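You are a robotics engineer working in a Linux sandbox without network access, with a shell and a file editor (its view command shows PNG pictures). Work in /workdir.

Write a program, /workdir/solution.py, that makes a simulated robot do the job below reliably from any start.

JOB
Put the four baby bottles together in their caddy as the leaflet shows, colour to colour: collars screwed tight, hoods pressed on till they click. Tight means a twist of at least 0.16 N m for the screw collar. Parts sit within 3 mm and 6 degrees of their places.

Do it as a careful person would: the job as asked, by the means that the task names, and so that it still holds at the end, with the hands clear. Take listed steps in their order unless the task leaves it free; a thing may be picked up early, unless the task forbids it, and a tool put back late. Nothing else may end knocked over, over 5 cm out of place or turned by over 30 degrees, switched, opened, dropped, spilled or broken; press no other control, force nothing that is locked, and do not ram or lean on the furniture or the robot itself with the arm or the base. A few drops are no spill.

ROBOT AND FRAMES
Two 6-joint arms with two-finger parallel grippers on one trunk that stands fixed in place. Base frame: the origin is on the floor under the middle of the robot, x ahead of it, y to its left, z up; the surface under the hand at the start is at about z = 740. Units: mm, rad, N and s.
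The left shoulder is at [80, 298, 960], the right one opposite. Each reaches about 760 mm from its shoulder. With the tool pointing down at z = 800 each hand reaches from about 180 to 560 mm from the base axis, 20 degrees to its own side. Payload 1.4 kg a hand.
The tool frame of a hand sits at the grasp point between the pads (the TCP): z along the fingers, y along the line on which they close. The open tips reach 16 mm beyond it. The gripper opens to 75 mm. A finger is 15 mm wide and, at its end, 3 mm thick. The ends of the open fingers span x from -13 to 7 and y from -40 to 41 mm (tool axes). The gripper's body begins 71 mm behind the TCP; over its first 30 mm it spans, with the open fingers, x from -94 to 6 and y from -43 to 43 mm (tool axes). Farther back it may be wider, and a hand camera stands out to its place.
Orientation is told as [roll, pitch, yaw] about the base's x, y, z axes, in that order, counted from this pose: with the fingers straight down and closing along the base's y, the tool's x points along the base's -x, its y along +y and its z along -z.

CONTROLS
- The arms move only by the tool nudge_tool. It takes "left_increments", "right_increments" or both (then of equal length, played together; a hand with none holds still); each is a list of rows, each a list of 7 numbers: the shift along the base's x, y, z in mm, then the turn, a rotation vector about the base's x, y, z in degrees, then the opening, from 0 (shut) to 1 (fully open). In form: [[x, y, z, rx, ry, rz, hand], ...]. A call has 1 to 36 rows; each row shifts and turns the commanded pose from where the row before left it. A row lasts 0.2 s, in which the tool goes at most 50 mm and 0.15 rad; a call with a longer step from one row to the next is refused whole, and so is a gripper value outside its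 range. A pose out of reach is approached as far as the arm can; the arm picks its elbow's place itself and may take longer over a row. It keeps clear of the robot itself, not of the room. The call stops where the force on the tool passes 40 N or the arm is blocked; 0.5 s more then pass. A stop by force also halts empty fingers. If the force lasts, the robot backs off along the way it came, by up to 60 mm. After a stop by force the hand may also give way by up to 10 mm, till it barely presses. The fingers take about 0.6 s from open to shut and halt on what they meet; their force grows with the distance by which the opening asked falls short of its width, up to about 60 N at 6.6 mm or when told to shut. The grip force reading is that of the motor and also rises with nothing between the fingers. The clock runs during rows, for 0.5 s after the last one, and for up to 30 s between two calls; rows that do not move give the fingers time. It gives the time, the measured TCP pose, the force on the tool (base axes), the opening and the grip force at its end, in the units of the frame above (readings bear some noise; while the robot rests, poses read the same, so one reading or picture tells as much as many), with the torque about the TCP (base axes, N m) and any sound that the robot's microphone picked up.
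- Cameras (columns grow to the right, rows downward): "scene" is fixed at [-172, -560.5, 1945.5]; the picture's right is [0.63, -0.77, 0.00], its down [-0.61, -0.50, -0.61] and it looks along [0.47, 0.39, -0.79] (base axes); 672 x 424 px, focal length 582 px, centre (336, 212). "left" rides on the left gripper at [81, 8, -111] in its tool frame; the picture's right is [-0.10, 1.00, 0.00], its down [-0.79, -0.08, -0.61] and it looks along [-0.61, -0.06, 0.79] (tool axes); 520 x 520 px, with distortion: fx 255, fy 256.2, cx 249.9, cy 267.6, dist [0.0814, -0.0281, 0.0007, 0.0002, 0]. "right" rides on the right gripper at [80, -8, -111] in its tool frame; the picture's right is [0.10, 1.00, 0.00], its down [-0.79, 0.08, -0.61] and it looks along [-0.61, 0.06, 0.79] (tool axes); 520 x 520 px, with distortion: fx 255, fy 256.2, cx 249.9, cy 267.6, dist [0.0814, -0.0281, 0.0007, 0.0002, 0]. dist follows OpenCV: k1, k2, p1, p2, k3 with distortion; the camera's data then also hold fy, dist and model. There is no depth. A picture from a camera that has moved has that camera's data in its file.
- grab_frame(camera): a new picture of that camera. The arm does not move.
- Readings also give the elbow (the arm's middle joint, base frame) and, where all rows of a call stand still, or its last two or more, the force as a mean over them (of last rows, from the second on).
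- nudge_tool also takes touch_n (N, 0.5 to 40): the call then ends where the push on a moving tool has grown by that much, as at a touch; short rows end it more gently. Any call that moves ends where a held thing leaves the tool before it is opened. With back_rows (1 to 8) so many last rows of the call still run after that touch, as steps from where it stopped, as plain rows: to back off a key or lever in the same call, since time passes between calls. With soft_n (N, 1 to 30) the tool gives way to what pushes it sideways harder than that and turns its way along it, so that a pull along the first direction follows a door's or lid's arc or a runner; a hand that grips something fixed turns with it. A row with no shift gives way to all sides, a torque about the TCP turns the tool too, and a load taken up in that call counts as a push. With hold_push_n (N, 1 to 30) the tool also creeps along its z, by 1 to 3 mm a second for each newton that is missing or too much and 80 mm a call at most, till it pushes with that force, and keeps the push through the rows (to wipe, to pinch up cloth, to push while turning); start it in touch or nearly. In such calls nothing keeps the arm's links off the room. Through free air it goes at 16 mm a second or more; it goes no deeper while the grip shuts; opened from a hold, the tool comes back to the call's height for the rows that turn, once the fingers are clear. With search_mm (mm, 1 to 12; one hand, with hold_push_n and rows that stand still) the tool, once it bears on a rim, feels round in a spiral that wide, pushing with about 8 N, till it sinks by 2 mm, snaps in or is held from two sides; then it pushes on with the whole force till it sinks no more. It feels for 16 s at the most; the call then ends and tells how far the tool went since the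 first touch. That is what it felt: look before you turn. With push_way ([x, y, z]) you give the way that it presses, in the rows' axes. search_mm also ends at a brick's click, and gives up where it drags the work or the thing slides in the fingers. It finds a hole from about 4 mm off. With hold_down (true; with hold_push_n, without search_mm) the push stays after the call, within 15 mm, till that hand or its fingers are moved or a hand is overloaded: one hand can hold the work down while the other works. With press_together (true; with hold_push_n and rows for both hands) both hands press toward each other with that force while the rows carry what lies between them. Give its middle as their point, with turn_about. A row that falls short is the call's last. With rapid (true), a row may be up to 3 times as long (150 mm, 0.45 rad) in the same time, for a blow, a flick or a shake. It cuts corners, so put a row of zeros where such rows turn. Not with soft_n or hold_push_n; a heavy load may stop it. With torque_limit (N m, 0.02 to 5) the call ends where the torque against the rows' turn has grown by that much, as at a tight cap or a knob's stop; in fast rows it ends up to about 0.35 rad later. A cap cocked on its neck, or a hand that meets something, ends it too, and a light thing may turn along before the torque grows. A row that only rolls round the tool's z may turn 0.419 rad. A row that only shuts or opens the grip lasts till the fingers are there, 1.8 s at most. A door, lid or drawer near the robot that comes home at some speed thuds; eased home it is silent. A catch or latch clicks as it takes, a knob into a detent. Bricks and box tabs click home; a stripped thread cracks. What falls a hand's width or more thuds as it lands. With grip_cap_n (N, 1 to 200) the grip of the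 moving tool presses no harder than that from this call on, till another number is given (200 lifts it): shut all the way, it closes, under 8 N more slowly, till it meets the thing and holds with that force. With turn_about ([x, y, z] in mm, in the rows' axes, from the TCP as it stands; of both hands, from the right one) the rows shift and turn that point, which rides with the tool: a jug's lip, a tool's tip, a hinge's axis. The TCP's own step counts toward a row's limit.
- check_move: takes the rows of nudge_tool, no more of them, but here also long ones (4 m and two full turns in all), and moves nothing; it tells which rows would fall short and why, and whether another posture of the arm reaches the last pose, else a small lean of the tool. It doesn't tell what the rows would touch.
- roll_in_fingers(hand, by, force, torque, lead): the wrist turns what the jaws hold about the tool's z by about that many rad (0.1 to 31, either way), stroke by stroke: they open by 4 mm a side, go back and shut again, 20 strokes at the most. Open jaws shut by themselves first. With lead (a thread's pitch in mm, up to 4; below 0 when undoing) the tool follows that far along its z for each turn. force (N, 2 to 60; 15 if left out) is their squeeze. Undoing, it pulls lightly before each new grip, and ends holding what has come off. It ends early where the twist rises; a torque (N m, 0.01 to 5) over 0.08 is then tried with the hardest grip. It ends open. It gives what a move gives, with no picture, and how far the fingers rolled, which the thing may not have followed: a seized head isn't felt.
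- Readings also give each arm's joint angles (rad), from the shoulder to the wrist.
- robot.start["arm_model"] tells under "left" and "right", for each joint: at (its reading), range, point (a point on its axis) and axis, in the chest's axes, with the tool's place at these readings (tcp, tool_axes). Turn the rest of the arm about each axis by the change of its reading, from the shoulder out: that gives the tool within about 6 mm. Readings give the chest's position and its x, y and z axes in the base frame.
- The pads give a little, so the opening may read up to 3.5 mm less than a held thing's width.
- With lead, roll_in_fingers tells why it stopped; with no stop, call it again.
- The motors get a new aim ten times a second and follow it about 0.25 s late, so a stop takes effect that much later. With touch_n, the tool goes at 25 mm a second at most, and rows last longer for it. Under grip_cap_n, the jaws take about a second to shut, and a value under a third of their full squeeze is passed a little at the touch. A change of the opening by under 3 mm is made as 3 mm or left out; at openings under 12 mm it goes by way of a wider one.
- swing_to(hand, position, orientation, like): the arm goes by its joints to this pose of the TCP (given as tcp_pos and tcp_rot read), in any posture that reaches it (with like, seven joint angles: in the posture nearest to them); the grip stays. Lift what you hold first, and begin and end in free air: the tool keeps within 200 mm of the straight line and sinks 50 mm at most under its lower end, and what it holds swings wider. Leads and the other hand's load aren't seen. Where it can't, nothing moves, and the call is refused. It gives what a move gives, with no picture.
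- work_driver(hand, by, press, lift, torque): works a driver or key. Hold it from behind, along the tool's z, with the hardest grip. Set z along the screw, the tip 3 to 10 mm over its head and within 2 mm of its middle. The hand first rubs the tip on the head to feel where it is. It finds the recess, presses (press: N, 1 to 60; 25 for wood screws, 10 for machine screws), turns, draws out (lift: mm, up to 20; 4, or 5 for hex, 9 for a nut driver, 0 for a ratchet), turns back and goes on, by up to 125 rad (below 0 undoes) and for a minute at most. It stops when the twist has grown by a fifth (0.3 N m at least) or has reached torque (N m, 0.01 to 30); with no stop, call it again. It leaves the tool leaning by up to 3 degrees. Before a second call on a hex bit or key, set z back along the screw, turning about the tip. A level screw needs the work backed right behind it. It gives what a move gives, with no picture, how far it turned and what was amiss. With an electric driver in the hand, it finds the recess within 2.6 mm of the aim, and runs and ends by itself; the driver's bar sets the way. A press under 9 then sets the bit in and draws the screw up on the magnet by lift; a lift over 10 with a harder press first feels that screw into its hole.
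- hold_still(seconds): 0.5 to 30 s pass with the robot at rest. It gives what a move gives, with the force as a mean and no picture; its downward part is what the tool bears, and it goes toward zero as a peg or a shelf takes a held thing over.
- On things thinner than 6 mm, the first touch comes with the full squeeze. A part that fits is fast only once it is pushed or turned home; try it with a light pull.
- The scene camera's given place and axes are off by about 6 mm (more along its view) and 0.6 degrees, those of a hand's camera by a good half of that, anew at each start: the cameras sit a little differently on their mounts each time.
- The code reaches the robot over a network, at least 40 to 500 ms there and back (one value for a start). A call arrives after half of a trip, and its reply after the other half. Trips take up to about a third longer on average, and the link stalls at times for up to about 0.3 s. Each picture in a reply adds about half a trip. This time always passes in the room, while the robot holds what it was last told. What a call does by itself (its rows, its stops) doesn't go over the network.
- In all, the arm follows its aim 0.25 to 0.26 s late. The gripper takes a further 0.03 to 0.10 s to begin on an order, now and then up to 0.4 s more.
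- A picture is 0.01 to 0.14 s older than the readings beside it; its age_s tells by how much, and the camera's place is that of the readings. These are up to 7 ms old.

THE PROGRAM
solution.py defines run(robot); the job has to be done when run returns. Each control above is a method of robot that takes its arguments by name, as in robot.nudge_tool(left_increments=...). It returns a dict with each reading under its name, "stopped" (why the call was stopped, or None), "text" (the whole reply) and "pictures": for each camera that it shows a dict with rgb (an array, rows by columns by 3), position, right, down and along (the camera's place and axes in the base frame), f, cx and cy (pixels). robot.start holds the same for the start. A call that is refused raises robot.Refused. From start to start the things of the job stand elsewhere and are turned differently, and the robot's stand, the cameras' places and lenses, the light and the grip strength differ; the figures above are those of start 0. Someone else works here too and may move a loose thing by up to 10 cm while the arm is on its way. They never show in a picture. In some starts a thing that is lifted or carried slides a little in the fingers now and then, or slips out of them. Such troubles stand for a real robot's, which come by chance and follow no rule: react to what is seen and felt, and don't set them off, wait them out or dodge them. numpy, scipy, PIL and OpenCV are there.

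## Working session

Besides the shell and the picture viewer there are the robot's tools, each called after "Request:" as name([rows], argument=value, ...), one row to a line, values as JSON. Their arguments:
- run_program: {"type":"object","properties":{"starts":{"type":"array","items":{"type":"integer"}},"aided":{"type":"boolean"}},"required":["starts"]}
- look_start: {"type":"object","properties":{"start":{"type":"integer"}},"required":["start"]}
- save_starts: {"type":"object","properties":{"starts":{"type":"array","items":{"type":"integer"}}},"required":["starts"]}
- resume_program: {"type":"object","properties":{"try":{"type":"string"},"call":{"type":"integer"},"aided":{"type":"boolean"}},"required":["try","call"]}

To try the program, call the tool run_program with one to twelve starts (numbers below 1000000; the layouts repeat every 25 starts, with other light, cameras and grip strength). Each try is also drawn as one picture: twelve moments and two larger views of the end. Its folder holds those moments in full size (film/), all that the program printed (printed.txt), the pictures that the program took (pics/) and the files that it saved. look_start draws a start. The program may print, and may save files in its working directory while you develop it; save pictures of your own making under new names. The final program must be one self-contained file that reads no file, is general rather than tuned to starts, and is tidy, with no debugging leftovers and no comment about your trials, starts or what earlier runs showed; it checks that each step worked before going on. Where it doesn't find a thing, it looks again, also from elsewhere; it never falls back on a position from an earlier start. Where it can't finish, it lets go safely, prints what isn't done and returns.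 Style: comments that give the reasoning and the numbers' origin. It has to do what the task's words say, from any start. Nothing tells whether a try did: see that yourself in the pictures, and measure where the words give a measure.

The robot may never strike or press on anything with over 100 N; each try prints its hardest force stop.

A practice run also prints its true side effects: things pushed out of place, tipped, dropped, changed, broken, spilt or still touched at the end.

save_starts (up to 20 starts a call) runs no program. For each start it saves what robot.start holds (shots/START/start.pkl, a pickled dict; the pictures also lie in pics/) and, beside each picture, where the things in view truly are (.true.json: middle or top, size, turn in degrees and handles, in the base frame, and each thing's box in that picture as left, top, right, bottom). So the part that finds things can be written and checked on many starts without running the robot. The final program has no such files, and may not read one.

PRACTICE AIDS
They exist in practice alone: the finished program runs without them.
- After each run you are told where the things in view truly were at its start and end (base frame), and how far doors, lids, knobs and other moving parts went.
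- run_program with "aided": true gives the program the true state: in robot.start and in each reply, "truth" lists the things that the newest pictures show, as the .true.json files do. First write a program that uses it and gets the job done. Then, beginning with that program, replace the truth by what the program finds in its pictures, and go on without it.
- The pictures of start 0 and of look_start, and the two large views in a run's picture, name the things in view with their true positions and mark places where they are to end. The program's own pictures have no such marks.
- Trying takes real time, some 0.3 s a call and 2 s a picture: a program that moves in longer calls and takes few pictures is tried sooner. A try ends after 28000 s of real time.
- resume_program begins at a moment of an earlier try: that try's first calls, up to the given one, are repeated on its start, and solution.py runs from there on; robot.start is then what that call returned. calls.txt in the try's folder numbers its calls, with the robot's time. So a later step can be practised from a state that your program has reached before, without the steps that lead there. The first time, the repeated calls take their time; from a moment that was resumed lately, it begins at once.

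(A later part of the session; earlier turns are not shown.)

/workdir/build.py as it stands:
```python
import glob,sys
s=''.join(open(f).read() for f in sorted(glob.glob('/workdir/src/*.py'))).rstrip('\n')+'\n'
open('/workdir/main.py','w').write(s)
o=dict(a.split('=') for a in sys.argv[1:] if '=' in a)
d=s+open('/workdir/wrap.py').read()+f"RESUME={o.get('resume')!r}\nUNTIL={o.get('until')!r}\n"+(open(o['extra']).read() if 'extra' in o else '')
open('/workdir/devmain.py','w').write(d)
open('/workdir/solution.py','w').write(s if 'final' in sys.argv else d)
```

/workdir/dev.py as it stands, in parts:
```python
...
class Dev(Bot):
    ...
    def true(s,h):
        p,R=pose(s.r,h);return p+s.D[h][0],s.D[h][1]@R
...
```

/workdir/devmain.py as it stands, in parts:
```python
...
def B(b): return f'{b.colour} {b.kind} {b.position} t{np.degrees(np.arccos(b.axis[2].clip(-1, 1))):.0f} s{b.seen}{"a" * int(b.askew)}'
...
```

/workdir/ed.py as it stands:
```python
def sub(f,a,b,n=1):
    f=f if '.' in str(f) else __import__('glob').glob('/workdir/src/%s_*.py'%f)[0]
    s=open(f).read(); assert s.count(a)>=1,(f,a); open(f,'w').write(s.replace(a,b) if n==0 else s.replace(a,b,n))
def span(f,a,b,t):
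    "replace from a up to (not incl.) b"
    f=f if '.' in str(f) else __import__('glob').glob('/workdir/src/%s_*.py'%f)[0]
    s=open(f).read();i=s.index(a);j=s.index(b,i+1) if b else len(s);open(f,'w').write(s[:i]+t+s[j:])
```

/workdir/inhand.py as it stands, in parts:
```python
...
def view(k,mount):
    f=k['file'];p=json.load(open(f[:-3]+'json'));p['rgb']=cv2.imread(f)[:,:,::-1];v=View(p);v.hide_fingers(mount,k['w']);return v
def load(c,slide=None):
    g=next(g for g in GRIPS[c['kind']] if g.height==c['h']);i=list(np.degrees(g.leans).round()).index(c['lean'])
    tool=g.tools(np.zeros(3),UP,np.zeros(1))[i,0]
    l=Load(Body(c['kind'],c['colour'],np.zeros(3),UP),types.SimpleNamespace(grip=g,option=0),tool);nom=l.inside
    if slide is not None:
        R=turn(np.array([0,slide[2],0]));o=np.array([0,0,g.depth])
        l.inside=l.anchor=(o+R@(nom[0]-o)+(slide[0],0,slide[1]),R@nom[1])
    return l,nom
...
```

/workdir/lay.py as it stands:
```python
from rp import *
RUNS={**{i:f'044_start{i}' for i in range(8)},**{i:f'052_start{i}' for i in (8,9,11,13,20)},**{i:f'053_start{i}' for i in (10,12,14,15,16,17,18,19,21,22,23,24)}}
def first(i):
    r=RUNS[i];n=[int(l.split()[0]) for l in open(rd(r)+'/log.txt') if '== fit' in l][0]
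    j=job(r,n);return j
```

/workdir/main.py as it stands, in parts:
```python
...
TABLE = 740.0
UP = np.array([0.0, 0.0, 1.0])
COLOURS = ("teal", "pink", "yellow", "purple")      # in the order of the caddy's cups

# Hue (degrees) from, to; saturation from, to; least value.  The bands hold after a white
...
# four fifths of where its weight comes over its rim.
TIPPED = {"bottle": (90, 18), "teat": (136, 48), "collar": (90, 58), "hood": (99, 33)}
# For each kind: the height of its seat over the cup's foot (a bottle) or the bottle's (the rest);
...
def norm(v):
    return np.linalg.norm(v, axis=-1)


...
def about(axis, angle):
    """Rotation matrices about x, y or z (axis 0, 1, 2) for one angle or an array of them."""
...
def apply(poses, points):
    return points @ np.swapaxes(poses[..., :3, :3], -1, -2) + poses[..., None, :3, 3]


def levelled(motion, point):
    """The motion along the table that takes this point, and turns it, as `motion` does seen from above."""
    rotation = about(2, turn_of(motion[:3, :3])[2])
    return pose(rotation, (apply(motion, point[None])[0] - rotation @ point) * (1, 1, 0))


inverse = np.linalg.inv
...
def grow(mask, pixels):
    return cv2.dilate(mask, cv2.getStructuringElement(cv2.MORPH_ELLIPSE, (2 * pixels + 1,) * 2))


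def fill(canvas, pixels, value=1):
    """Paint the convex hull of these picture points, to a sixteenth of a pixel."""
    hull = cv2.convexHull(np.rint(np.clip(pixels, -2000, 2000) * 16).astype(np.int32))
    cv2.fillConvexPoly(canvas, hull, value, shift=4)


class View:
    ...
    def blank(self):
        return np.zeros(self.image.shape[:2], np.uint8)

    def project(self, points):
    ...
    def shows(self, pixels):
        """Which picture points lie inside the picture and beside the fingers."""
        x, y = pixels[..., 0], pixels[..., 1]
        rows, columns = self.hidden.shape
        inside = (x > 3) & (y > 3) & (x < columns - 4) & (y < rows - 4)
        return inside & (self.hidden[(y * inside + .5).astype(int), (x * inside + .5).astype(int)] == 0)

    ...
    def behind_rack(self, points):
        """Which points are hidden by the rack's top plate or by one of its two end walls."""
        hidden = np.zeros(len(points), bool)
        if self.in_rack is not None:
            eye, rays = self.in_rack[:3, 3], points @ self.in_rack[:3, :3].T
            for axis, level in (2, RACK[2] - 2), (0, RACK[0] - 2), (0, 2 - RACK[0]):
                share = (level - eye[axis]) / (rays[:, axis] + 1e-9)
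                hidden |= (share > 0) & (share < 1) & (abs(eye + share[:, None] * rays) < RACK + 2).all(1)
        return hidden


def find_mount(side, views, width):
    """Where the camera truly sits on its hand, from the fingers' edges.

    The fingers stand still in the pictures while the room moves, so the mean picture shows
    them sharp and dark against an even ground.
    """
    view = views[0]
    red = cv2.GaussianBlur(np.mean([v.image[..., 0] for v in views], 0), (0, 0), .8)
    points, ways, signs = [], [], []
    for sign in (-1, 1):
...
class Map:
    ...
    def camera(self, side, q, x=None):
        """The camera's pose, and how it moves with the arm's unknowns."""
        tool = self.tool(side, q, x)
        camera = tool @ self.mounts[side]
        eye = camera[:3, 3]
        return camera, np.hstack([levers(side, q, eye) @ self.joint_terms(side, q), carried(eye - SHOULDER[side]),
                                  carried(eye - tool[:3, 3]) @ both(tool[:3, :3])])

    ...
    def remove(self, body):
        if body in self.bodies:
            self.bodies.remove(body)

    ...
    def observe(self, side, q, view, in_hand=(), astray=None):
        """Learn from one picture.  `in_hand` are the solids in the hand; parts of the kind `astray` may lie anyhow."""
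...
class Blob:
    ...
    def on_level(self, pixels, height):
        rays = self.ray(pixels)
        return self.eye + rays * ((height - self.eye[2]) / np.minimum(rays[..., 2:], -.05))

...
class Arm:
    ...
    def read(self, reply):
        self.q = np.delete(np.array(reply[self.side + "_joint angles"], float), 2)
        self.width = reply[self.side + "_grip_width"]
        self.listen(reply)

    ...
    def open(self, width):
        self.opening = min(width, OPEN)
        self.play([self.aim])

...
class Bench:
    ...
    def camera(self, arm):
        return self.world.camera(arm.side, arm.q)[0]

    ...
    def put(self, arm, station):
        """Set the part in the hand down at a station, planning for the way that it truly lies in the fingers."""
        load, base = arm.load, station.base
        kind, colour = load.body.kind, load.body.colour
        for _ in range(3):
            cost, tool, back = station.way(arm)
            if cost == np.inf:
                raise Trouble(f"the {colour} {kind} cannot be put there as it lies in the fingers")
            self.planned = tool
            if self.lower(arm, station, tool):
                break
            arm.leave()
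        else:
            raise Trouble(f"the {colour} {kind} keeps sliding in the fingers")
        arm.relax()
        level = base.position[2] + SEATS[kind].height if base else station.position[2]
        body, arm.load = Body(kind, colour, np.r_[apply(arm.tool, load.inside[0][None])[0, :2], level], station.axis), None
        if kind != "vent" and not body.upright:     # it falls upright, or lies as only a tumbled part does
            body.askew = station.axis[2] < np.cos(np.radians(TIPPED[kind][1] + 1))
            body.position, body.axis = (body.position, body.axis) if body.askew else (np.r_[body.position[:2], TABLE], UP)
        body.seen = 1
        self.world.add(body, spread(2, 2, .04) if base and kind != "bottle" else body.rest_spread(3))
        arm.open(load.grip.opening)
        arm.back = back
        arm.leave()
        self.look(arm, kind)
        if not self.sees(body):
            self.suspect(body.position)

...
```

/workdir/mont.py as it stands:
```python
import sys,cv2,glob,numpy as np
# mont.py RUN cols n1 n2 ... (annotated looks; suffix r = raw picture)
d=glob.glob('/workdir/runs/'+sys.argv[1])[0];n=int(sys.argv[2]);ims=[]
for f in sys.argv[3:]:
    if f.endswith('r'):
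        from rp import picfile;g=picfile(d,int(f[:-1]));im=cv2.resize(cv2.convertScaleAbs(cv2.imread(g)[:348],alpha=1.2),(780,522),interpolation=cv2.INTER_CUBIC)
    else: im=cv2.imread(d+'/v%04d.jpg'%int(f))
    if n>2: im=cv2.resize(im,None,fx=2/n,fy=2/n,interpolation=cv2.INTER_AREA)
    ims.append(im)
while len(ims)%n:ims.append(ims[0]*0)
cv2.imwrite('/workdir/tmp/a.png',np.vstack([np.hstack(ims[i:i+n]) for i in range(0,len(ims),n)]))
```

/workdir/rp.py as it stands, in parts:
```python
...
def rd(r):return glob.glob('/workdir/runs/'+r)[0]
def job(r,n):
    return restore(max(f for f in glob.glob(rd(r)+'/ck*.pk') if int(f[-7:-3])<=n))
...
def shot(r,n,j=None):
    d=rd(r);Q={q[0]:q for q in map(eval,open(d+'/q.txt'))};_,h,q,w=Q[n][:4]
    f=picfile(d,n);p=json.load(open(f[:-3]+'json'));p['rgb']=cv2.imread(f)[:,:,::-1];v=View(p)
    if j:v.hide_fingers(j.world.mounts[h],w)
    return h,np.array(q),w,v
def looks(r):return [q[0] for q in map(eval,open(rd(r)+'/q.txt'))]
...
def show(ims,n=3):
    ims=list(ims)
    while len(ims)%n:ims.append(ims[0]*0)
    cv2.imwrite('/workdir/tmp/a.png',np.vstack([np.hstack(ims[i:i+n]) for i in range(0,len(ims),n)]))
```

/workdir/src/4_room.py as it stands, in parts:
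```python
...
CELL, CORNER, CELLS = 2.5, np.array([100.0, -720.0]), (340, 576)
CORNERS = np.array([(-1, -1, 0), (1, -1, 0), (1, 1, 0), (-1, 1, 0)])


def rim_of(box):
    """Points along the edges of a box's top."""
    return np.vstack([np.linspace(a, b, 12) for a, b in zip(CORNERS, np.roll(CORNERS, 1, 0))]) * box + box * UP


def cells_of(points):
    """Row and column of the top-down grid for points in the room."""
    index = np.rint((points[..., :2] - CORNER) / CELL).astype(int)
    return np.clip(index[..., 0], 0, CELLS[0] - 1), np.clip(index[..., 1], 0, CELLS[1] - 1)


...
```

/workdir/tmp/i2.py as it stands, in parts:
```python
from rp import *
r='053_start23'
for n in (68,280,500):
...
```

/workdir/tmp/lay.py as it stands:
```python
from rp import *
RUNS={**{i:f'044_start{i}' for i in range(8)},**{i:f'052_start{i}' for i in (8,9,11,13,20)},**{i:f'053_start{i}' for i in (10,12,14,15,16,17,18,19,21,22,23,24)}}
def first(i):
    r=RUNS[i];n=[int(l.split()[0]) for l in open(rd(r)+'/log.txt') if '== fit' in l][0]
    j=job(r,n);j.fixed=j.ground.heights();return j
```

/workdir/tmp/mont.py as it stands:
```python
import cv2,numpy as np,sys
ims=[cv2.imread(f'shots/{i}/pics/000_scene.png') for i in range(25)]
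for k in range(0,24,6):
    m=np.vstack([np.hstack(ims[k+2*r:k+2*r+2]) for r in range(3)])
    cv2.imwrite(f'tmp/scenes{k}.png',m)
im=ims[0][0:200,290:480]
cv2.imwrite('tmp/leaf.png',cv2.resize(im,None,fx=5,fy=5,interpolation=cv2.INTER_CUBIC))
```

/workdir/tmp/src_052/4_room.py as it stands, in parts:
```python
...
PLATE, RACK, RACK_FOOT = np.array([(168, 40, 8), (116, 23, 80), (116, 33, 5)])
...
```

```bash
cd /workdir && sed -n 1,75p src/3_map.py; sed -n 250,473p src/3_map.py
```

```text
# --------------------------------------------------------------------------- the map

def skew(v):
    return np.array([[0, -v[2], v[1]], [v[2], 0, -v[0]], [-v[1], v[0], 0]])


def carried(arm):
    """How a point at this arm from a body's origin moves when the body shifts and turns."""
    return np.block([[np.eye(3), -skew(arm)], [np.zeros((3, 3)), np.eye(3)]])


def both(rotation):
    return np.kron(np.eye(2), rotation)


def spread(sideways, height, tilt, yaw=None):
    return np.diag(np.square([sideways, sideways, height, tilt, tilt, tilt if yaw is None else yaw]))


class Body:
    """A loose part, a cup, or a bottle with all that has been put on it."""

    def __init__(self, kind, colour, position, axis, askew=False):
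        self.kind, self.colour, self.position, self.axis = kind, colour, position, axis
        self.askew = askew                          # it lies in none of its usual ways
        self.layers = [(kind, colour, 0.0)]
        self.placed = kind == "cup"                 # a cup, or a bottle in one
        self.slot = None                            # its rows in the filter
        self.seen = self.missed = self.last = 0
        self.turned = 0                             # degrees, of a collar on its thread

    @property
    def upright(self):
        return self.axis[2] > .9

    @property
    def tipped(self):
        """Whether it has fallen over.  A vent lies about anyway."""
        return self.kind != "vent" and self.axis[2] < .7

    @property
    def span(self):
        """An upright vent's tube is inside the rack or a bottle."""
        return (-4.0, np.inf) if self.kind == "vent" and self.upright else WHOLE

    def in_view(self, camera):
        return (self.position - camera[:3, 3]) @ camera[:3, :3], self.axis @ camera[:3, :3]

    def solids(self, camera):
        return solids_of(self.layers, *self.in_view(camera), self.span)

    def points(self, place=None):
        """Points over its surface, where it is or at another position and axis."""
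        return np.vstack([rings.reshape(-1, 3) for rings in rings_of(self.layers, *place or (self.position, self.axis), 12)])

    def exposed(self, view, camera):
        """The share of the part that lies in the picture, and neither behind the fingers nor behind the rack."""
        points = self.points(self.in_view(camera))
        return np.mean(view.shows(view.project(points)) & (points[:, 2] > 20) & ~view.behind_rack(points))

    def underside(self):
        """Points along its lowest line."""
        profile = PROFILES["clear" if self.kind == "bottle" and self.axis[2] < -.1 else self.kind]
        return self.position + profile @ np.array([unit(self.axis[2] * self.axis - UP), self.axis])

    def lowest(self):
        return self.underside()[:, 2].min() - TABLE

    def rest_spread(self, sideways):
        if self.askew:
            return spread(sideways, sideways / 3, .02 + sideways / 100)
        if self.kind == "vent":                     # it may lean on something, or hang askew
            return spread(sideways, 2, .04) if self.upright else spread(sideways, 2, .06, sideways / 40)
        return spread(sideways, .4, .004) if self.upright else spread(sideways, 1.5, .04, sideways / 40)

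    def observe(self, side, q, view, in_hand=(), astray=None):
        """Learn from one picture.  `in_hand` are the solids in the hand; parts of the kind `astray` may lie anyhow."""
        self.looks += 1
        # The passing part of the joints' errors is new after some 0.4 rad of travel.
        passing = np.arange(len(self.covariance))[self.slots[side]][self.PASSING]
        kept = np.exp(-norm(q - self.posture.get(side, q + 9)) / .4 - .03)
        self.covariance[passing] *= kept
        self.covariance[:, passing] *= kept
        self.covariance[passing, passing] += (1 - kept ** 2) * self.ARM[self.PASSING] ** 2
        self.errors[side][self.PASSING] *= kept
        self.posture[side] = q

        self.track(side, q, view, list(in_hand), astray)
        if self.discover(side, q, view, list(in_hand), astray) or astray:
            self.track(side, q, view, list(in_hand))
        self.forget(side, q, view, list(in_hand))

    def ahead(self, view, camera):
        """The bodies that may show in the picture, with their solids."""
        found = {}
        for body in self.bodies:
            solids = body.solids(camera)
            pixels = view.project(np.array([s.middle for s in solids]))
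            if min(s.middle[2] for s in solids) > 30 and ((pixels > -50) & (pixels < (570, ROWS + 30))).all(1).any():
                found[body] = solids
        return found

    def track(self, side, q, view, in_hand, astray=None):
        camera, motion = self.camera(side, q)
        ahead, sightings = self.ahead(view, camera), {}
        for body in ahead:
            position, axis = body.in_view(camera)
            if body.last == self.looks or norm(position) > 620:
                continue
            rows = self.relative(side, camera, motion, body, body.position)
            covariance = 4 * rows @ self.covariance @ rows.T + spread(2, 2, .02)
            reach = 3 + 1.5 * np.sqrt(covariance[0, 0] + covariance[1, 1]) * view.focal[0] / norm(position)
            others = in_hand + [s for other, solids in ahead.items() if other is not body for s in solids]
            sighting = sight(view, body.layers, position, axis, others, covariance, reach, body.span)
            if sighting and (body.placed or body.kind != astray or body.seen > 4 or sighting.support > .8):
                if len(body.layers) > 2:            # the parts of a stack have a millimetre of play
                    sighting.blur(.4, .012)
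                sightings[body] = sighting
        self.absorb(side, q, sightings)

    def discover(self, side, q, view, in_hand, astray):
        """Look for parts in the colours that the known parts do not account for."""
        camera, motion = self.camera(side, q)
        known = in_hand + [s for body, solids in self.ahead(view, camera).items()
                           if body.last == self.looks or body.placed and body.seen > 3 for s in solids]
        taken = view.blank()
        for solid in known:
            solid.paint(view, taken)
        taken = grow(taken, 2)
        own = self.slots[side]
        doubt = np.sqrt(np.diag(motion @ self.covariance[own, own] @ motion.T)[3:5].max())
        sightings = {}
        for colour in KINDS:
            count, labels, stats, _ = cv2.connectedComponentsWithStats(view.masks[colour] & (1 - (taken | view.hidden)))
            for label in np.flatnonzero(stats[1:, cv2.CC_STAT_AREA] >= 90) + 1:
                blob = Blob(view, camera, colour, (labels == label).astype(np.uint8), 1 - taken)
                body, sighting = blob.recognise(known, doubt, astray, self.expected(astray, colour))
                if not body or body.kind == "cup" and self.cups:
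                    continue
                near = [b for b in self.bodies if (b.kind, b.colour) == (body.kind, colour) and b.last < self.looks
                        and b not in sightings and norm(b.position - body.position) < 30 + 800 * doubt]
                same = [b for b in near if b is body or b.axis @ body.axis > .8 and not (b.askew or body.askew)]
                if same:
                    body = min(same, key=lambda b: norm(b.position - body.position))
                else:
                    for other in near if body.kind == astray else ():
                        if not other.placed:
                            self.remove(other)
                    self.add(body, body.rest_spread(40) + spread(0, 2, .02) * (body.lowest() > 20))
                sightings[body] = sighting
        self.absorb(side, q, sightings)
        for body in sightings:
            if not body.seen:
                self.remove(body)
        return any(body.last == self.looks for body in sightings)

    def expected(self, kind, colour):
        """Where a part of this kind is likeliest: where it was last known, or on a seat, level or cocked."""
        if kind not in KINDS[colour]:
            return []
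        bases = [b for b in self.bodies if b.placed and (b.kind == "cup") == (kind == "bottle")
                 and all(layer[0] != kind for layer in b.layers)]
        return ([b for b in self.bodies if (b.kind, b.colour) == (kind, colour) and not b.placed and b.last < self.looks]
                + [Body(kind, colour, base.position + SEATS[kind].height * UP, axis, axis is not UP)
                   for base in bases for axis in AXES[:8]])

    def forget(self, side, q, view, in_hand):
        """Drop parts whose place is in plain sight and empty, or taken by a like part."""
        camera, _ = self.camera(side, q)
        ahead, cups_missed = self.ahead(view, camera), 0
        for body, solids in ahead.items():
            if body.last == self.looks or body.turned or norm(solids[0].middle) > 520:
                continue
            if not body.placed and any(b.last == self.looks and b.colour == body.colour and not b.placed
                                       and norm(more[0].middle - solids[0].middle) < 1.5 * RADIUS[body.kind]
                                       and (body.askew or b.askew) for b, more in ahead.items()):
                self.remove(body)
                continue
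            shape = solids[0].template(view)
            for other in in_hand + [s for b, more in ahead.items() if b is not body for s in more]:
                if norm(other.middle) < norm(solids[0].middle) + 15 and norm(other.middle - solids[0].middle) > 20:
                    other.paint(view, shape, 0)
            area = int(shape.sum())
            if area < 120 or body.exposed(view, camera) < .7:
                continue
            coloured = (shape & view.masks[body.colour]).sum() / area
            if body in self.cups.values():
                cups_missed += coloured < .8
            elif coloured < .25:                    # bare wood in its place counts double
                body.missed += 1 + ((shape & view.wood & (1 - view.masks["tan"])).sum() > .6 * area)
                if body.missed > min(body.seen, 3):
                    self.remove(body)
        if any(cup.last == self.looks for cup in self.cups.values()):
            self.caddy_missed = 0
        else:
            self.caddy_missed += cups_missed > 0


# 90 directions, some 21 degrees apart, and the upright.
AXES = [UP] + [np.array([np.sqrt(1 - z * z) * np.cos(2.4 * i), np.sqrt(1 - z * z) * np.sin(2.4 * i), z])
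               for i, z in enumerate(np.linspace(.975, -1, 90))]


def middle_of(mask):
    moments = cv2.moments(mask, True)
    return np.array([moments["m10"], moments["m01"]]) / max(moments["m00"], 1), moments["m00"]


class Blob:
    """A patch of colour that no known part accounts for.  `free` are the pixels that no known part covers."""

    def __init__(self, view, camera, colour, mask, free):
        self.view, self.camera, self.colour, self.mask, self.free = view, camera, colour, mask, free
        self.eye = camera[:3, 3]
        self.centre, self.area = middle_of(mask)

    def ray(self, pixels):
        return unit(self.view.rays(pixels)) @ self.camera[:3, :3].T

    def on_level(self, pixels, height):
        rays = self.ray(pixels)
        return self.eye + rays * ((height - self.eye[2]) / np.minimum(rays[..., 2:], -.05))

    def shape(self, body):
        return body.solids(self.camera)[0].template(self.view) & self.free

    def overlap(self, shape):
        return cv2.countNonZero(shape & self.mask) / cv2.countNonZero(shape | self.mask)

    def resting(self, kind):
        """Guesses, as (overlap, body), of a part that lies on the table in one of its usual ways."""
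        for tilt, height in RESTS[kind]:
            offset = (-15 if tilt else 4) if kind == "vent" else PROFILES[kind][1:-1, 1].mean()
            level = TABLE + height + offset * np.cos(np.radians(tilt))
            spot = self.on_level(self.centre, level)
            if (spot[:2] < WORK_AREA[0]).any() or (spot[:2] > WORK_AREA[1]).any() or norm(spot - self.eye) > 600:
                continue
            axes = [UP]
            if tilt:                                # along the blob, either way round
                flat = self.on_level(np.argwhere(self.mask)[::3, ::-1], level)[:, :2]
                way = np.r_[np.linalg.eigh(np.cov(flat.T))[1][:, 1], 0]
                axes = [np.cos(np.radians(tilt)) * UP + sign * np.sin(np.radians(tilt)) * way for sign in (1, -1)]
            for axis in axes:
                body = Body(kind, self.colour, spot - offset * axis, axis)
                for _ in range(3):                  # slide it till its pixels' middle is the blob's
                    shape = self.shape(body)
                    centre, area = middle_of(shape)
                    if not .4 < area / self.area < 2.5:
                        break
                    body.position = body.position + spot - self.on_level(centre, level)
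                else:
                    yield self.overlap(shape), body

    def tumbled(self, kind):
        """Guesses of a part that lies in any way, as far off as the blob's size says."""
        offset, ray = 0 if kind == "vent" else PROFILES[kind][1:-1, 1].mean(), self.ray(self.centre)
        start = 1.4 * RADIUS[kind] * self.view.focal[0] / np.sqrt(self.area)
        if self.area < 300 or self.eye[2] + start * ray[2] < TABLE - 120:      # too small, or a drawing
            return
        for axis in AXES:
            middle, body = self.eye + start * ray, Body(kind, self.colour, None, axis, True)
            for _ in range(4):
                body.position = middle - offset * axis
                shape = self.shape(body)
                centre, area = middle_of(shape)
                if area < .1 * self.area:
                    break
                own = self.ray(centre)
                middle = self.eye + (unit(middle - self.eye) + ray - own) * norm(middle - self.eye) * np.sqrt(area / self.area)
            else:
                highest = 125 if kind == "vent" or axis[2] > .5 else 20     # the rest do not stay up there tipped over
                if -12 < body.lowest() < highest and body.position[0] > WORK_AREA[0, 0] - 40:
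                    yield self.overlap(shape), body

    def recognise(self, others, doubt, astray, expected):
        """The part that best explains the blob, and its sighting.  `doubt` (rad) is that of the camera's tilt."""
        def likeliest(guesses, count):
            return [body for overlap, body in sorted(guesses, key=lambda guess: -guess[0])[:count] if overlap > .45]

        def score(body):
            covariance = body.rest_spread(20 if body.askew else 8) + spread(0, 1.5 + 300 * doubt, .02 + doubt)
            into = both(self.camera[:3, :3].T)
            sighting = sight(self.view, body.layers, *body.in_view(self.camera), others, into @ covariance @ into.T, 6, body.span)
            if not sighting or sighting.support < .65 or sighting.count < 22:
                return 0, None, None
            shape = solids_of(body.layers, sighting.position, sighting.axis, body.span)[0].template(self.view)
            fit = sighting.support * self.overlap(shape & self.free)
            if body.askew and not body.slot:        # a free pose fits many things, so it has to fit better, and whole
                body.position, body.axis = apply(self.camera, sighting.position[None])[0], self.camera[:3, :3] @ sighting.axis
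                fit = (fit - .12) * (sighting.count > 35 and not (shape[[0, -1]].any() or shape[:, [0, -1]].any()))
            return fit, body, sighting

        guesses = [guess for kind in KINDS[self.colour] for guess in self.resting(kind)]
        offers = [(.5, None, None), *map(score, likeliest(guesses, 2))]
        offers += map(score, likeliest([(self.overlap(self.shape(body)), body) for body in expected], 2))
        if astray in KINDS[self.colour] and max(offer[0] for offer in offers) < .8:
            offers += map(score, likeliest(self.tumbled(astray), 5))
        return max(offers, key=lambda offer: offer[0])[1:]
```

```bash
cd /workdir && ./py mont.py 055_start21 3 191 194 196 204 208 247
```

```text
(no output)
```

View /workdir/tmp/a.png

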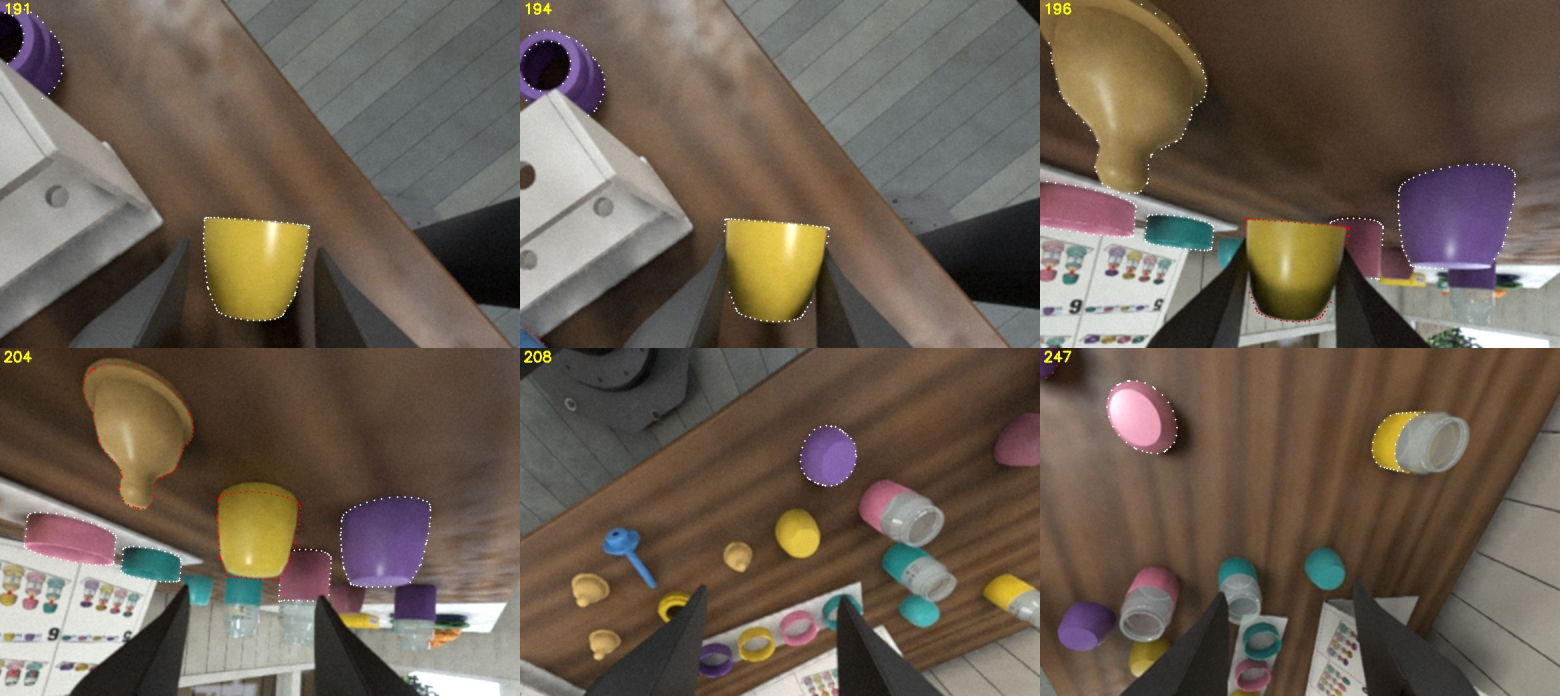

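```bash
cd /workdir && sed -n 76,249p src/3_map.py
```

```text
class Map:
    """A Kalman filter over the errors of both arms' readings and the poses of all parts."""

    # An arm's unknowns, with how large they come: joint offsets; sag of joints 2 to 5 under
    # the hand's weight; play of joints 4 to 6; scale errors; a part of each joint's error
    # that changes from posture to posture; shift and turn of the shoulder; of the tool.
    ARM = np.array([.006, .012, .012, .04, .02, .05, .012, .012, .03, .015, .005, .005, .005] + [.008] * 6
                   + [.0015, .002, .002, .003, .003, .003] + [5, 5, 4, .012, .015, .005] + [1.5] * 3 + [.008] * 3)
    PASSING = slice(19, 25)
    ROOM = 48                                       # bodies; the job has 24
    GATE = 30.0                                     # chi-square of 5 unknowns; passed once in 60000

    def __init__(self, mounts):
        self.mounts, self.looks = mounts, 0
        self.cups = {}                              # by colour, once the caddy is found
        self.table = np.zeros(CELLS, bool)          # where the table is sure to be
        self.caddy_missed = 0                       # pictures in a row that should have shown a cup and did not
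        size = len(self.ARM)
        self.slots = {side: slice(i * size, (i + 1) * size) for i, side in enumerate(SIDE)}
        self.errors = {side: np.zeros(size) for side in SIDE}
        self.restart()

    def restart(self):
        """Forget the parts, and keep the arms' errors as a first guess only."""
        self.bodies, self.posture = [], {}
        self.covariance = np.diag(np.r_[self.ARM, self.ARM, np.zeros(6 * self.ROOM)] ** 2)

    # ---- the arms

    @staticmethod
    def joint_terms(side, q):
        tool, axes, points = chain(side, q)
        lever = (axes * cross(UP, apply(tool, np.array([[-44.0, 0, -110]])) - points)).sum(1)  # the hand's weight
        return np.hstack([np.eye(6), np.diag(lever / 300)[:, 1:5], np.diag(np.tanh(lever / 15))[:, 3:],
                          np.diag(q - (0, .5, 1.5, 1, 1.57, 0)), np.eye(6)])

    @staticmethod
    def ends(side, x):
        stand = turn(x[28:31])
        return pose(stand, SHOULDER[side] + x[25:28] - stand @ SHOULDER[side]), pose(turn(x[34:37]), x[31:34])

    def tool(self, side, q, x=None):
        """Where the tool truly is when the joints read q; only roughly for many postures at once."""
        x = self.errors[side] if x is None else x
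        stand, tip = self.ends(side, x)
        error = self.joint_terms(side, q) @ x[:25] if q.ndim == 1 else self.rough_error(x)
        return stand @ chain(side, q + error)[0] @ tip

    @staticmethod
    def rough_error(x):
        return x[:6] + np.r_[0, x[6:8], 0, 0, 0]

    def joints(self, side, poses):
        """The readings at which the tool truly has this pose; only roughly for many poses at once."""
        x = self.errors[side]
        stand, tip = self.ends(side, x)
        true = solve_chain(side, inverse(stand) @ poses @ inverse(tip))
        if true.ndim > 1 or np.isnan(true).any():
            return true - self.rough_error(x)
        q = true
        for _ in range(3):
            q = true - self.joint_terms(side, q) @ x[:25]
        return q

    def camera(self, side, q, x=None):
        """The camera's pose, and how it moves with the arm's unknowns."""
        tool = self.tool(side, q, x)
        camera = tool @ self.mounts[side]
        eye = camera[:3, 3]
        return camera, np.hstack([levers(side, q, eye) @ self.joint_terms(side, q), carried(eye - SHOULDER[side]),
                                  carried(eye - tool[:3, 3]) @ both(tool[:3, :3])])

    # ---- the parts

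    def add(self, body, covariance):
        used = [b.slot.start for b in self.bodies]
        free = [i for i in range(2 * len(self.ARM), len(self.covariance), 6) if i not in used]
        if not free:
            self.remove(min((b for b in self.bodies if not b.placed), key=lambda b: b.seen))
            return self.add(body, covariance)
        body.slot = slice(free[0], free[0] + 6)
        self.covariance[body.slot] = self.covariance[:, body.slot] = 0
        self.covariance[body.slot, body.slot] = covariance
        self.bodies.append(body)
        return body

    def remove(self, body):
        if body in self.bodies:
            self.bodies.remove(body)

    def loosen(self, body, covariance):
        self.covariance[body.slot, body.slot] += covariance

    def attach(self, body, base, height, covariance):
        """Put a part so high on another's axis: what is learnt of the one then tells of the other."""
        body.position, body.axis, link = base.position + height * base.axis, base.axis, carried(height * base.axis)
        self.covariance[body.slot] = link @ self.covariance[base.slot]
        self.covariance[:, body.slot] = self.covariance[:, base.slot] @ link.T
        self.loosen(body, covariance)

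    def move(self, bodies, motion, covariance):
        """Move parts over the table as one, with this doubt about the move of their middle."""
        rows, middle = np.zeros((len(self.covariance), 6)), np.mean([body.position for body in bodies], 0)
        for body in bodies:
            rows[body.slot] = carried(motion[:3, :3] @ (body.position - middle))
            body.position = apply(motion, body.position[None])[0]
            self.loosen(body, spread(1.5, 0, 0))    # a bottle's play in its cup
        self.covariance += rows @ covariance @ rows.T

    def relative(self, side, camera, motion, body, position):
        """How the body's pose in the camera's axes depends on all unknowns."""
        rows = np.zeros((6, len(self.covariance)))
        rows[:, body.slot] = np.eye(6)
        rows[:, self.slots[side]] = -carried(position - camera[:3, 3]) @ motion
        return both(camera[:3, :3].T) @ rows

    def update(self, change, learnt):
        self.covariance -= learnt
        self.covariance = (self.covariance + self.covariance.T) / 2
        for side, slot in self.slots.items():
            self.errors[side] = self.errors[side] + change[slot]
        for body in self.bodies:
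            body.position, body.axis = body.position + change[body.slot][:3], turn(change[body.slot][3:]) @ body.axis

    def lay(self, body):
        """A lying part touches the table (to 0.5 mm), unless it is 3.5 mm up on something or sticks out over the edge."""
        for _ in range(0 if body.upright else 2):
            points, row = body.underside(), np.zeros(len(self.covariance))
            over = self.table[cells_of(points)]
            point = points[np.where(over, points[:, 2], np.inf).argmin()]
            if over.any() and abs(point[2] - TABLE) > .5 and point[2] < TABLE + 3.5 * over.all():
                row[body.slot] = carried(point - body.position)[2]
                shared = self.covariance @ row
                gain = shared / (row @ shared + .25)
                self.update(gain * (TABLE - point[2]), np.outer(gain, shared))

    def correct(self, side, q, sightings):
        """Fold in sightings (body: Sighting), and return those that disagree with the rest."""
        sightings, rejected = dict(sightings), {}
        change, rounds = np.zeros(len(self.covariance)), 0
        while sightings:
            camera, motion = self.camera(side, q, self.errors[side] + change[self.slots[side]])
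            rows, values = [], []
            for body, sighting in sightings.items():
                position, axis = body.position + change[body.slot][:3], turn(change[body.slot][3:]) @ body.axis
                rows.append(sighting.rows @ self.relative(side, camera, motion, body, position))
                values.append(sighting.misfit((position - camera[:3, 3]) @ camera[:3, :3], axis @ camera[:3, :3]))
            rows = np.vstack(rows)
            shared = self.covariance @ rows.T
            weight = inverse(rows @ shared + np.eye(len(rows)))
            pull = weight @ (np.concatenate(values) + rows @ change)
            change, rounds = shared @ pull, rounds + 1
            if rounds < 2:
                continue
            # Each sighting's chi-square against what all the others say.
            misfit = [pull[i:i + 5] @ np.linalg.solve(weight[i:i + 5, i:i + 5], pull[i:i + 5]) for i in range(0, len(rows), 5)]
            if max(misfit) < self.GATE:
                self.update(change, shared @ weight @ shared.T)
                for body in sightings:
                    body.seen, body.missed, body.last = body.seen + 1, 0, self.looks
                    self.lay(body)
                break
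            worst = list(sightings)[int(np.argmax(misfit))]
            rejected[worst], rounds = sightings.pop(worst), 0
        return rejected

    def absorb(self, side, q, sightings):
        """Fold in sightings; a clear one that disagrees means that the part was moved."""
        moved = {body: s for body, s in self.correct(side, q, sightings).items() if s.support > .75 and s.count > 30}
        for body in moved:
            self.loosen(body, spread(4, 0, 0) if body.placed else body.rest_spread(25))
        self.correct(side, q, moved)
```

```bash
cd /workdir && W=170 ./lg 055_start13 103 126 '.' | cut -c1-5,13-; W=170 ./lg 055_start20 120 128 '.' | cut -c1-5,13-;  W=170 ./lg 055_start8 165 184 '.' | cut -c1-5,13-
```

```text
 107 k r n8 | Xtan teat [340.4 -126. 760.4] t85 s1a T [-6.6 11.8 -0.3] tilt 114
 107 right teat real 164 wait 117
 107 rch
 109 k r n12
 109 right teat real 167 wait 119
 109 ND_UP tan teat [342.7 -116.5 760.2] t116 s2a
 109 e grip 2 lean -66.0 open 60 cost 0.4 0.3 RELAY [460. 274.3 750.2] [0. 0.5 0.8]
 110 roach left tan teat [342.7 -116.5 760.2] t116 s2a q [86. 74. 200. -36. 122. -28.]
 112 k l n3 | -tan teat [342.7 -116.5 760.2] t116 s2a T [-8.9 2.3 -0.1] tilt 114
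 114 k l n5 | -tan teat [342.8 -116.5 760.2] t116 s2a T [-9. 2.3 -0.1] tilt 114
 114 UBLE the tan teat is not where it was
 115 right teat real 193 wait 128
 115 rch
 117 k l n11
 119 k l n14
 119 right teat real 200 wait 132
 119 ND_UP tan teat [343.4 -116.7 760.2] t113 s2a
 119 e grip 2 lean 84.0 open 60 cost 2.8 0.7 RELAY [452.4 187.4 750.1] [0.4 0.4 0.8]
 120 roach right tan teat [343.4 -116.7 760.2] t113 s2a q [93. 88. 166. 88. 198. -89.]
 122 k r n6 | +tan teat [343.3 -117. 760.2] t114 s3a T [-9.5 2.8 -0.1] tilt 114
 124 k r n5 | +tan teat [343.3 -117.2 760.] t114 s4a T [-9.5 3.1 0.1] tilt 114
 126 k r n3 | -tan teat [343.3 -117.2 760.] t114 s4a T [-9.5 3.1 0.1] tilt 114
 120 k l n4 load ok in [30.8 -0.5 31.3] a-53.5 w9.0 at [275.7 134.6 786.7] T [31. -9.7 -0.4] tilt 88 0.60/71 0.69/82
 127 k l n6 | Xtan teat [275.6 134.4 760.4] t85 s1a T [28. 15. 0.1] tilt 115
 127 right teat real 181 wait 127
 127 not tip collar
 127 right collar real 191 wait 127
 127 PING hood 70
 127 e grip 24 lean 42.0 open 70 cost 0.4 0.2 RELAY [340. 383.3 765.7] [0. 0.9 0.3]
 127 roach left pink hood [315.3 407. 740.1] t0 s6 q [-73. 30. 245. 33. 83. -146.]
 165 k r n1 | -pink hood [280.1 -1.6 769.1] t100 s3a 
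 166 t 51.6 9.3
 167 e [1.8 1.5 -81.2] w 51.6
 168 k r n2 load UNSEEN in [-14.2 0. 20.5] a47.9 w51.6 at [281.8 -0.7 789.4] 0.88/86 - | Xpink hood [280.1 -1.6 769.1] t100 s3a 
 168  q [113. 133. 75. 91. 218. -174.] [425.6 135. 745.2] [0.2 0. 1.]
 170 k r n6 load ok in [-12.7 0.3 29.2] a36.7 w51.6 at [430.9 131.2 766.7] 0.82/99 0.82/101
 170 D
 170  q [108. 118. 93. 83. 196. -192.] [425.6 135. 745.2] [0.2 0. 1.]
 172 k r n7 load ok in [-15. 0.8 39.3] a33.3 w51.6 at [426.4 134.1 760.1] 0.67/96 0.76/89
 172 D
 172  q [106. 118. 86. 92. 190. -192.] [425.6 135. 745.2] [0.2 0. 1.]
 174 k r n8 load UNSEEN in [-15. 0.8 39.3] a33.3 w51.6 at [425.3 134.4 768.8] 0.76/89 -
 182 k r n7 | -pink hood [425. 132.3 745.2] t11 s1 
 182 right hood real 306 wait 201
 182 rch
 184 k r n9
```

```bash
cd /workdir && cat > tmp/e.py <<'EOF'
from ed import *
sub(1,'"teat": (136, 48)','"teat": (114, 48)')
sub(7,'''if kind != "vent" and not body.upright:     # it falls''','''if kind != "vent" and station.axis[2] < 1:  # it falls''')
sub(3,'''            if not body.seen:
                self.remove(body)
        return''','''            if body.last < self.looks and body.seen < 2 and not (body.placed and body.seen):
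                self.remove(body)                   # what the map guessed of it does not hold
        return''')
EOF
./py tmp/e.py; python3 build.py; cat > tmp/k6.py <<'EOF'
from rp import *
r='053_start23';out=[];ck=None;cks=sorted(int(f[-7:-3]) for f in glob.glob(rd(r)+'/ck*.pk'))
t=[x for x in json.load(open('shots/23/pics/000_scene.true.json')) if 'vent' in x['name']];print([(x['centre'],x['yaw']) for x in t])
j=job(r,cks[-1]);known=[b.position for b in job(r,cks[1]).world.bodies if b.kind=='vent']
p=np.array(max((x['centre'] for x in t),key=lambda c:min(norm(k-c) for k in known)),float);print(p,j.ground.rack[:3,3])
for n in looks(r):
    h,q,w,v=shot(r,n,j);cam=j.world.camera(h,q)[0];P=apply(inverse(cam),p[None]);px=v.project(P)
    if P[0,2]>30 and v.shows(px)[0]:
        x,y=px[0].astype(int);a=v.masks['blue'][max(y-50,0):y+50,max(x-50,0):x+50].sum()
        out.append((a,n,px[0],v))
print([(n,int(a)) for a,n,_,_ in out])
ims=[]
for a,n,c,v in sorted(out,key=lambda o:-o[0])[:12]:
    A=np.array([[3,0,3*(60-c[0])],[0,3,3*(60-c[1])]],np.float32);im=cv2.warpAffine(np.clip(v.image*1.2,0,255).astype(np.uint8)[:,:,::-1],A,(360,360),flags=cv2.INTER_CUBIC);cv2.putText(im,str(n),(5,20),0,.7,(0,255,255),2);ims.append(im)
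show(ims,4)
EOF
./py tmp/k6.py
```

```text
Traceback (most recent call last):
  File "/workdir/tmp/k6.py", line 3, in <module>
    t=[x for x in json.load(open('shots/23/pics/000_scene.true.json')) if 'vent' in x['name']];print([(x['centre'],x['yaw']) for x in t])
                                                                                    ~^^^^^^^^
TypeError: string indices must be integers, not 'str'
```

```bash
cd /workdir && python3 -c "
import json;t=json.load(open('shots/23/pics/000_scene.true.json'));print({k:(str(v)[:300]) for k,v in t.items()})"
```

```text
{'time_s': '0.0', 'things': "[{'name': 'bottle caddy', 'centre': [495.0, -60.0, 756.0], 'size': [335.0, 80.0, 32.0], 'yaw': -90.0, 'tilt': 0, 'foot_top_z': [740.0, 772.0], 'box': [306, 134, 373, 242]}, {'name': 'baby bottle', 'centre': [437.0, 441.0, 790.0], 'size': [54.0, 54.0, 100.0], 'yaw': 33.0, 'tilt': 0, 'foot_top_z': [74"}
```

```bash
cd /workdir && sed -i "s/true.json')) if/true.json'))['things'] if/" tmp/k6.py && ./py tmp/k6.py
```

```text
[([385.0, -490.0, 755.0], -18.0), ([479.0, -332.0, 753.0], 10.0), ([353.0, -316.0, 753.0], 58.0), ([598.0, -434.0, 753.0], -5.0)]
[ 598. -434.  753.] [ 472.61 -425.66  740.  ]
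[(38, 276), (46, 398), (48, 727), (64, 89), (74, 736), (100, 104), (103, 265), (109, 63), (113, 747), (144, 281), (176, 262), (214, 299), (217, 96), (264, 737), (268, 217), (270, 369), (274, 327), (287, 97), (294, 291), (296, 74), (298, 750), (300, 228), (304, 365), (320, 76), (323, 88), (330, 733), (332, 239), (350, 290), (355, 91), (362, 745), (368, 236), (370, 379), (391, 88), (400, 212), (404, 321), (406, 320), (408, 181), (410, 296), (418, 738), (429, 87), (442, 261), (450, 728), (452, 236), (456, 372), (460, 76), (465, 97), (480, 284), (486, 765), (488, 247), (497, 84), (514, 68), (518, 746), (520, 285), (533, 89), (536, 308), (542, 281), (559, 305), (570, 296), (580, 85), (582, 759), (587, 88), (589, 298), (598, 428), (608, 295), (622, 70), (636, 771), (642, 287), (653, 95), (655, 297), (664, 444), (666, 72), (676, 270), (678, 744), (686, 124), (688, 353), (694, 85), (696, 439), (699, 92), (701, 299), (717, 61), (720, 143), (725, 91), (727, 306), (734, 74), (736, 432), (742, 288), (744, 777), (756, 279), (758, 354), (769, 89), (778, 741), (780, 443), (782, 86), (785, 310), (787, 270), (798, 276), (800, 359), (802, 258), (817, 87), (819, 321), (821, 420), (824, 87), (826, 283), (828, 160), (835, 294), (837, 754), (864, 93), (866, 301), (869, 290), (871, 754), (882, 163), (887, 431), (889, 88)]/workdir/tmp/k6.py:13: RuntimeWarning: overflow encountered in scalar negative
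  for a,n,c,v in sorted(out,key=lambda o:-o[0])[:12]:
```

View /workdir/tmp/a.png

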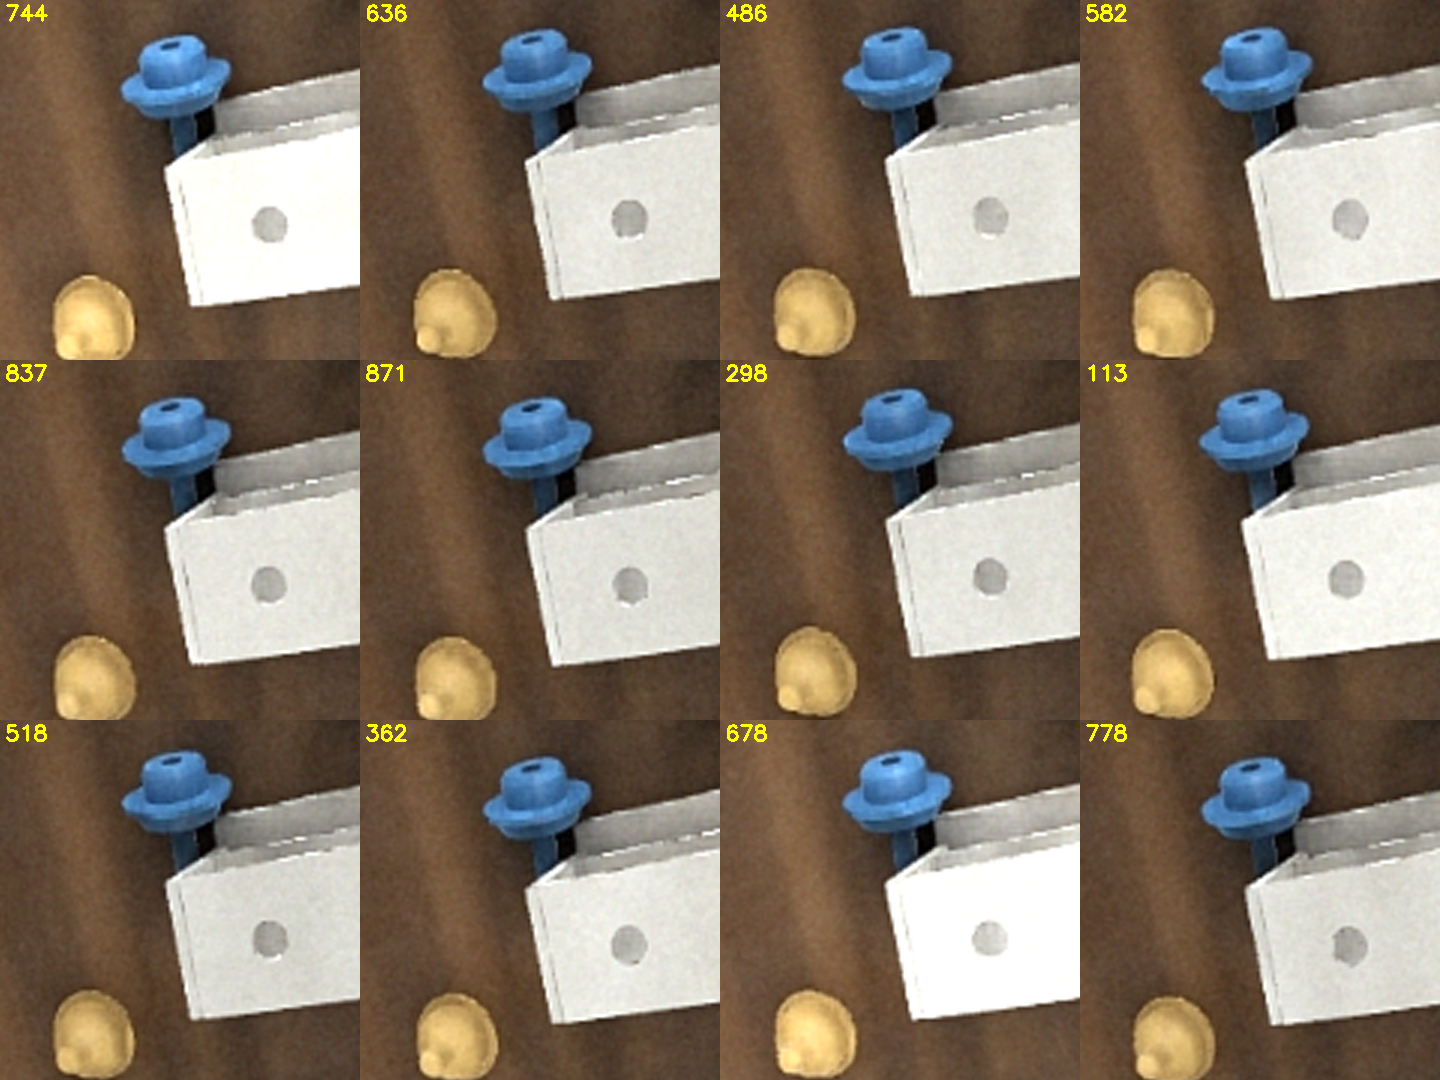

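```bash
cd /workdir && cat > tmp/e.py <<'EOF'
from ed import *
sub(2,'''        return hidden

''','''        return hidden

    def on_rack(self):
        """The pixels that show the rack."""
        hull = self.blank()
        if self.in_rack is not None:
            points = apply(inverse(self.in_rack), np.vstack([rim_of(RACK), rim_of(RACK * (1, 1, 0))]))
            if points[:, 2].max() > 20:
                fill(hull, self.project(points[points[:, 2] > 20]))
        return grow(hull, 3) & self.pale

''')
sub(3,'''        taken = grow(taken, 2)
''','''        taken = grow(taken, 2) | view.on_rack()
''')
sub(3,'''`free` are the pixels that no known part covers.''','''`free` are the pixels that nothing known covers.''')
span(3,'''            if tilt:                                # along the blob''','''            for axis in axes:''','''            if tilt:                                # along the blob, or any way round if the tube is hidden
                flat = self.on_level(np.argwhere(self.mask)[::3, ::-1], level)[:, :2]
                way = np.r_[np.linalg.eigh(np.cov(flat.T))[1][:, 1], 0]
                whole = cv2.countNonZero(grow(self.mask, 4) & (1 - self.free)) == 0
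                axes = about(2, np.arange(0, 16, 8 if whole else 1) * np.pi / 8) @ (
                    np.cos(np.radians(tilt)) * UP + np.sin(np.radians(tilt)) * way)
''')
# geometry helpers move to the front
s=open('src/4_room.py').read()
a=s.index('def rim_of');b=s.index('def cells_of');rim=s[a:b]
sub(4,rim,'');sub(4,'CORNERS = np.array([(-1, -1, 0), (1, -1, 0), (1, 1, 0), (-1, 1, 0)])\n','')
sub(1,'def levelled(',rim+'def levelled(')
sub(1,'''UP = np.array([0.0, 0.0, 1.0])
''','''UP = np.array([0.0, 0.0, 1.0])
CORNERS = np.array([(-1, -1, 0), (1, -1, 0), (1, 1, 0), (-1, 1, 0)])
''')
EOF
./py tmp/e.py; python3 build.py; cat > tmp/k7.py <<'EOF'
from lay import *
from multiprocessing import Pool
def one(r,n,j,astray=None):
    j=copy.deepcopy(j);h,q,w,v=shot(r,n,j);v.in_rack=inverse(j.ground.rack)@j.world.camera(h,q)[0]
    old=list(j.world.bodies);j.world.observe(h,q,v,(),astray)
    return [b for b in j.world.bodies if b not in old]
j=first(23);j.ground.points=None
for n in (38,46,48,64,74,100,103,113,144,176,214,217,264,268,270,274,294,298,304,598,664):
    print(n,[B(b)+' h%.0f'%np.degrees(np.arctan2(b.axis[1],b.axis[0])) for b in one('053_start23',n,j) if b.kind=='vent'])
EOF
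./py tmp/k7.py
```

```text
38 []
46 ['blue vent [ 589.45 -465.9   759.84] t78 s1 h-93']
48 ['blue vent [ 589.6  -465.42  759.67] t78 s1 h-95']
64 []
74 ['blue vent [ 589.43 -465.62  760.04] t78 s1 h-95']
100 []
103 []
113 ['blue vent [ 589.49 -465.53  759.81] t78 s1 h-95']
144 []
176 []
214 []
217 []
264 ['blue vent [ 589.57 -465.38  760.  ] t78 s1 h-95']
268 []
270 []
274 []
294 []
298 ['blue vent [ 589.76 -465.6   759.56] t78 s1 h-95']
304 []
598 []
664 []
```

```bash
cd /workdir && python3 build.py
```

```text
(no output)
```

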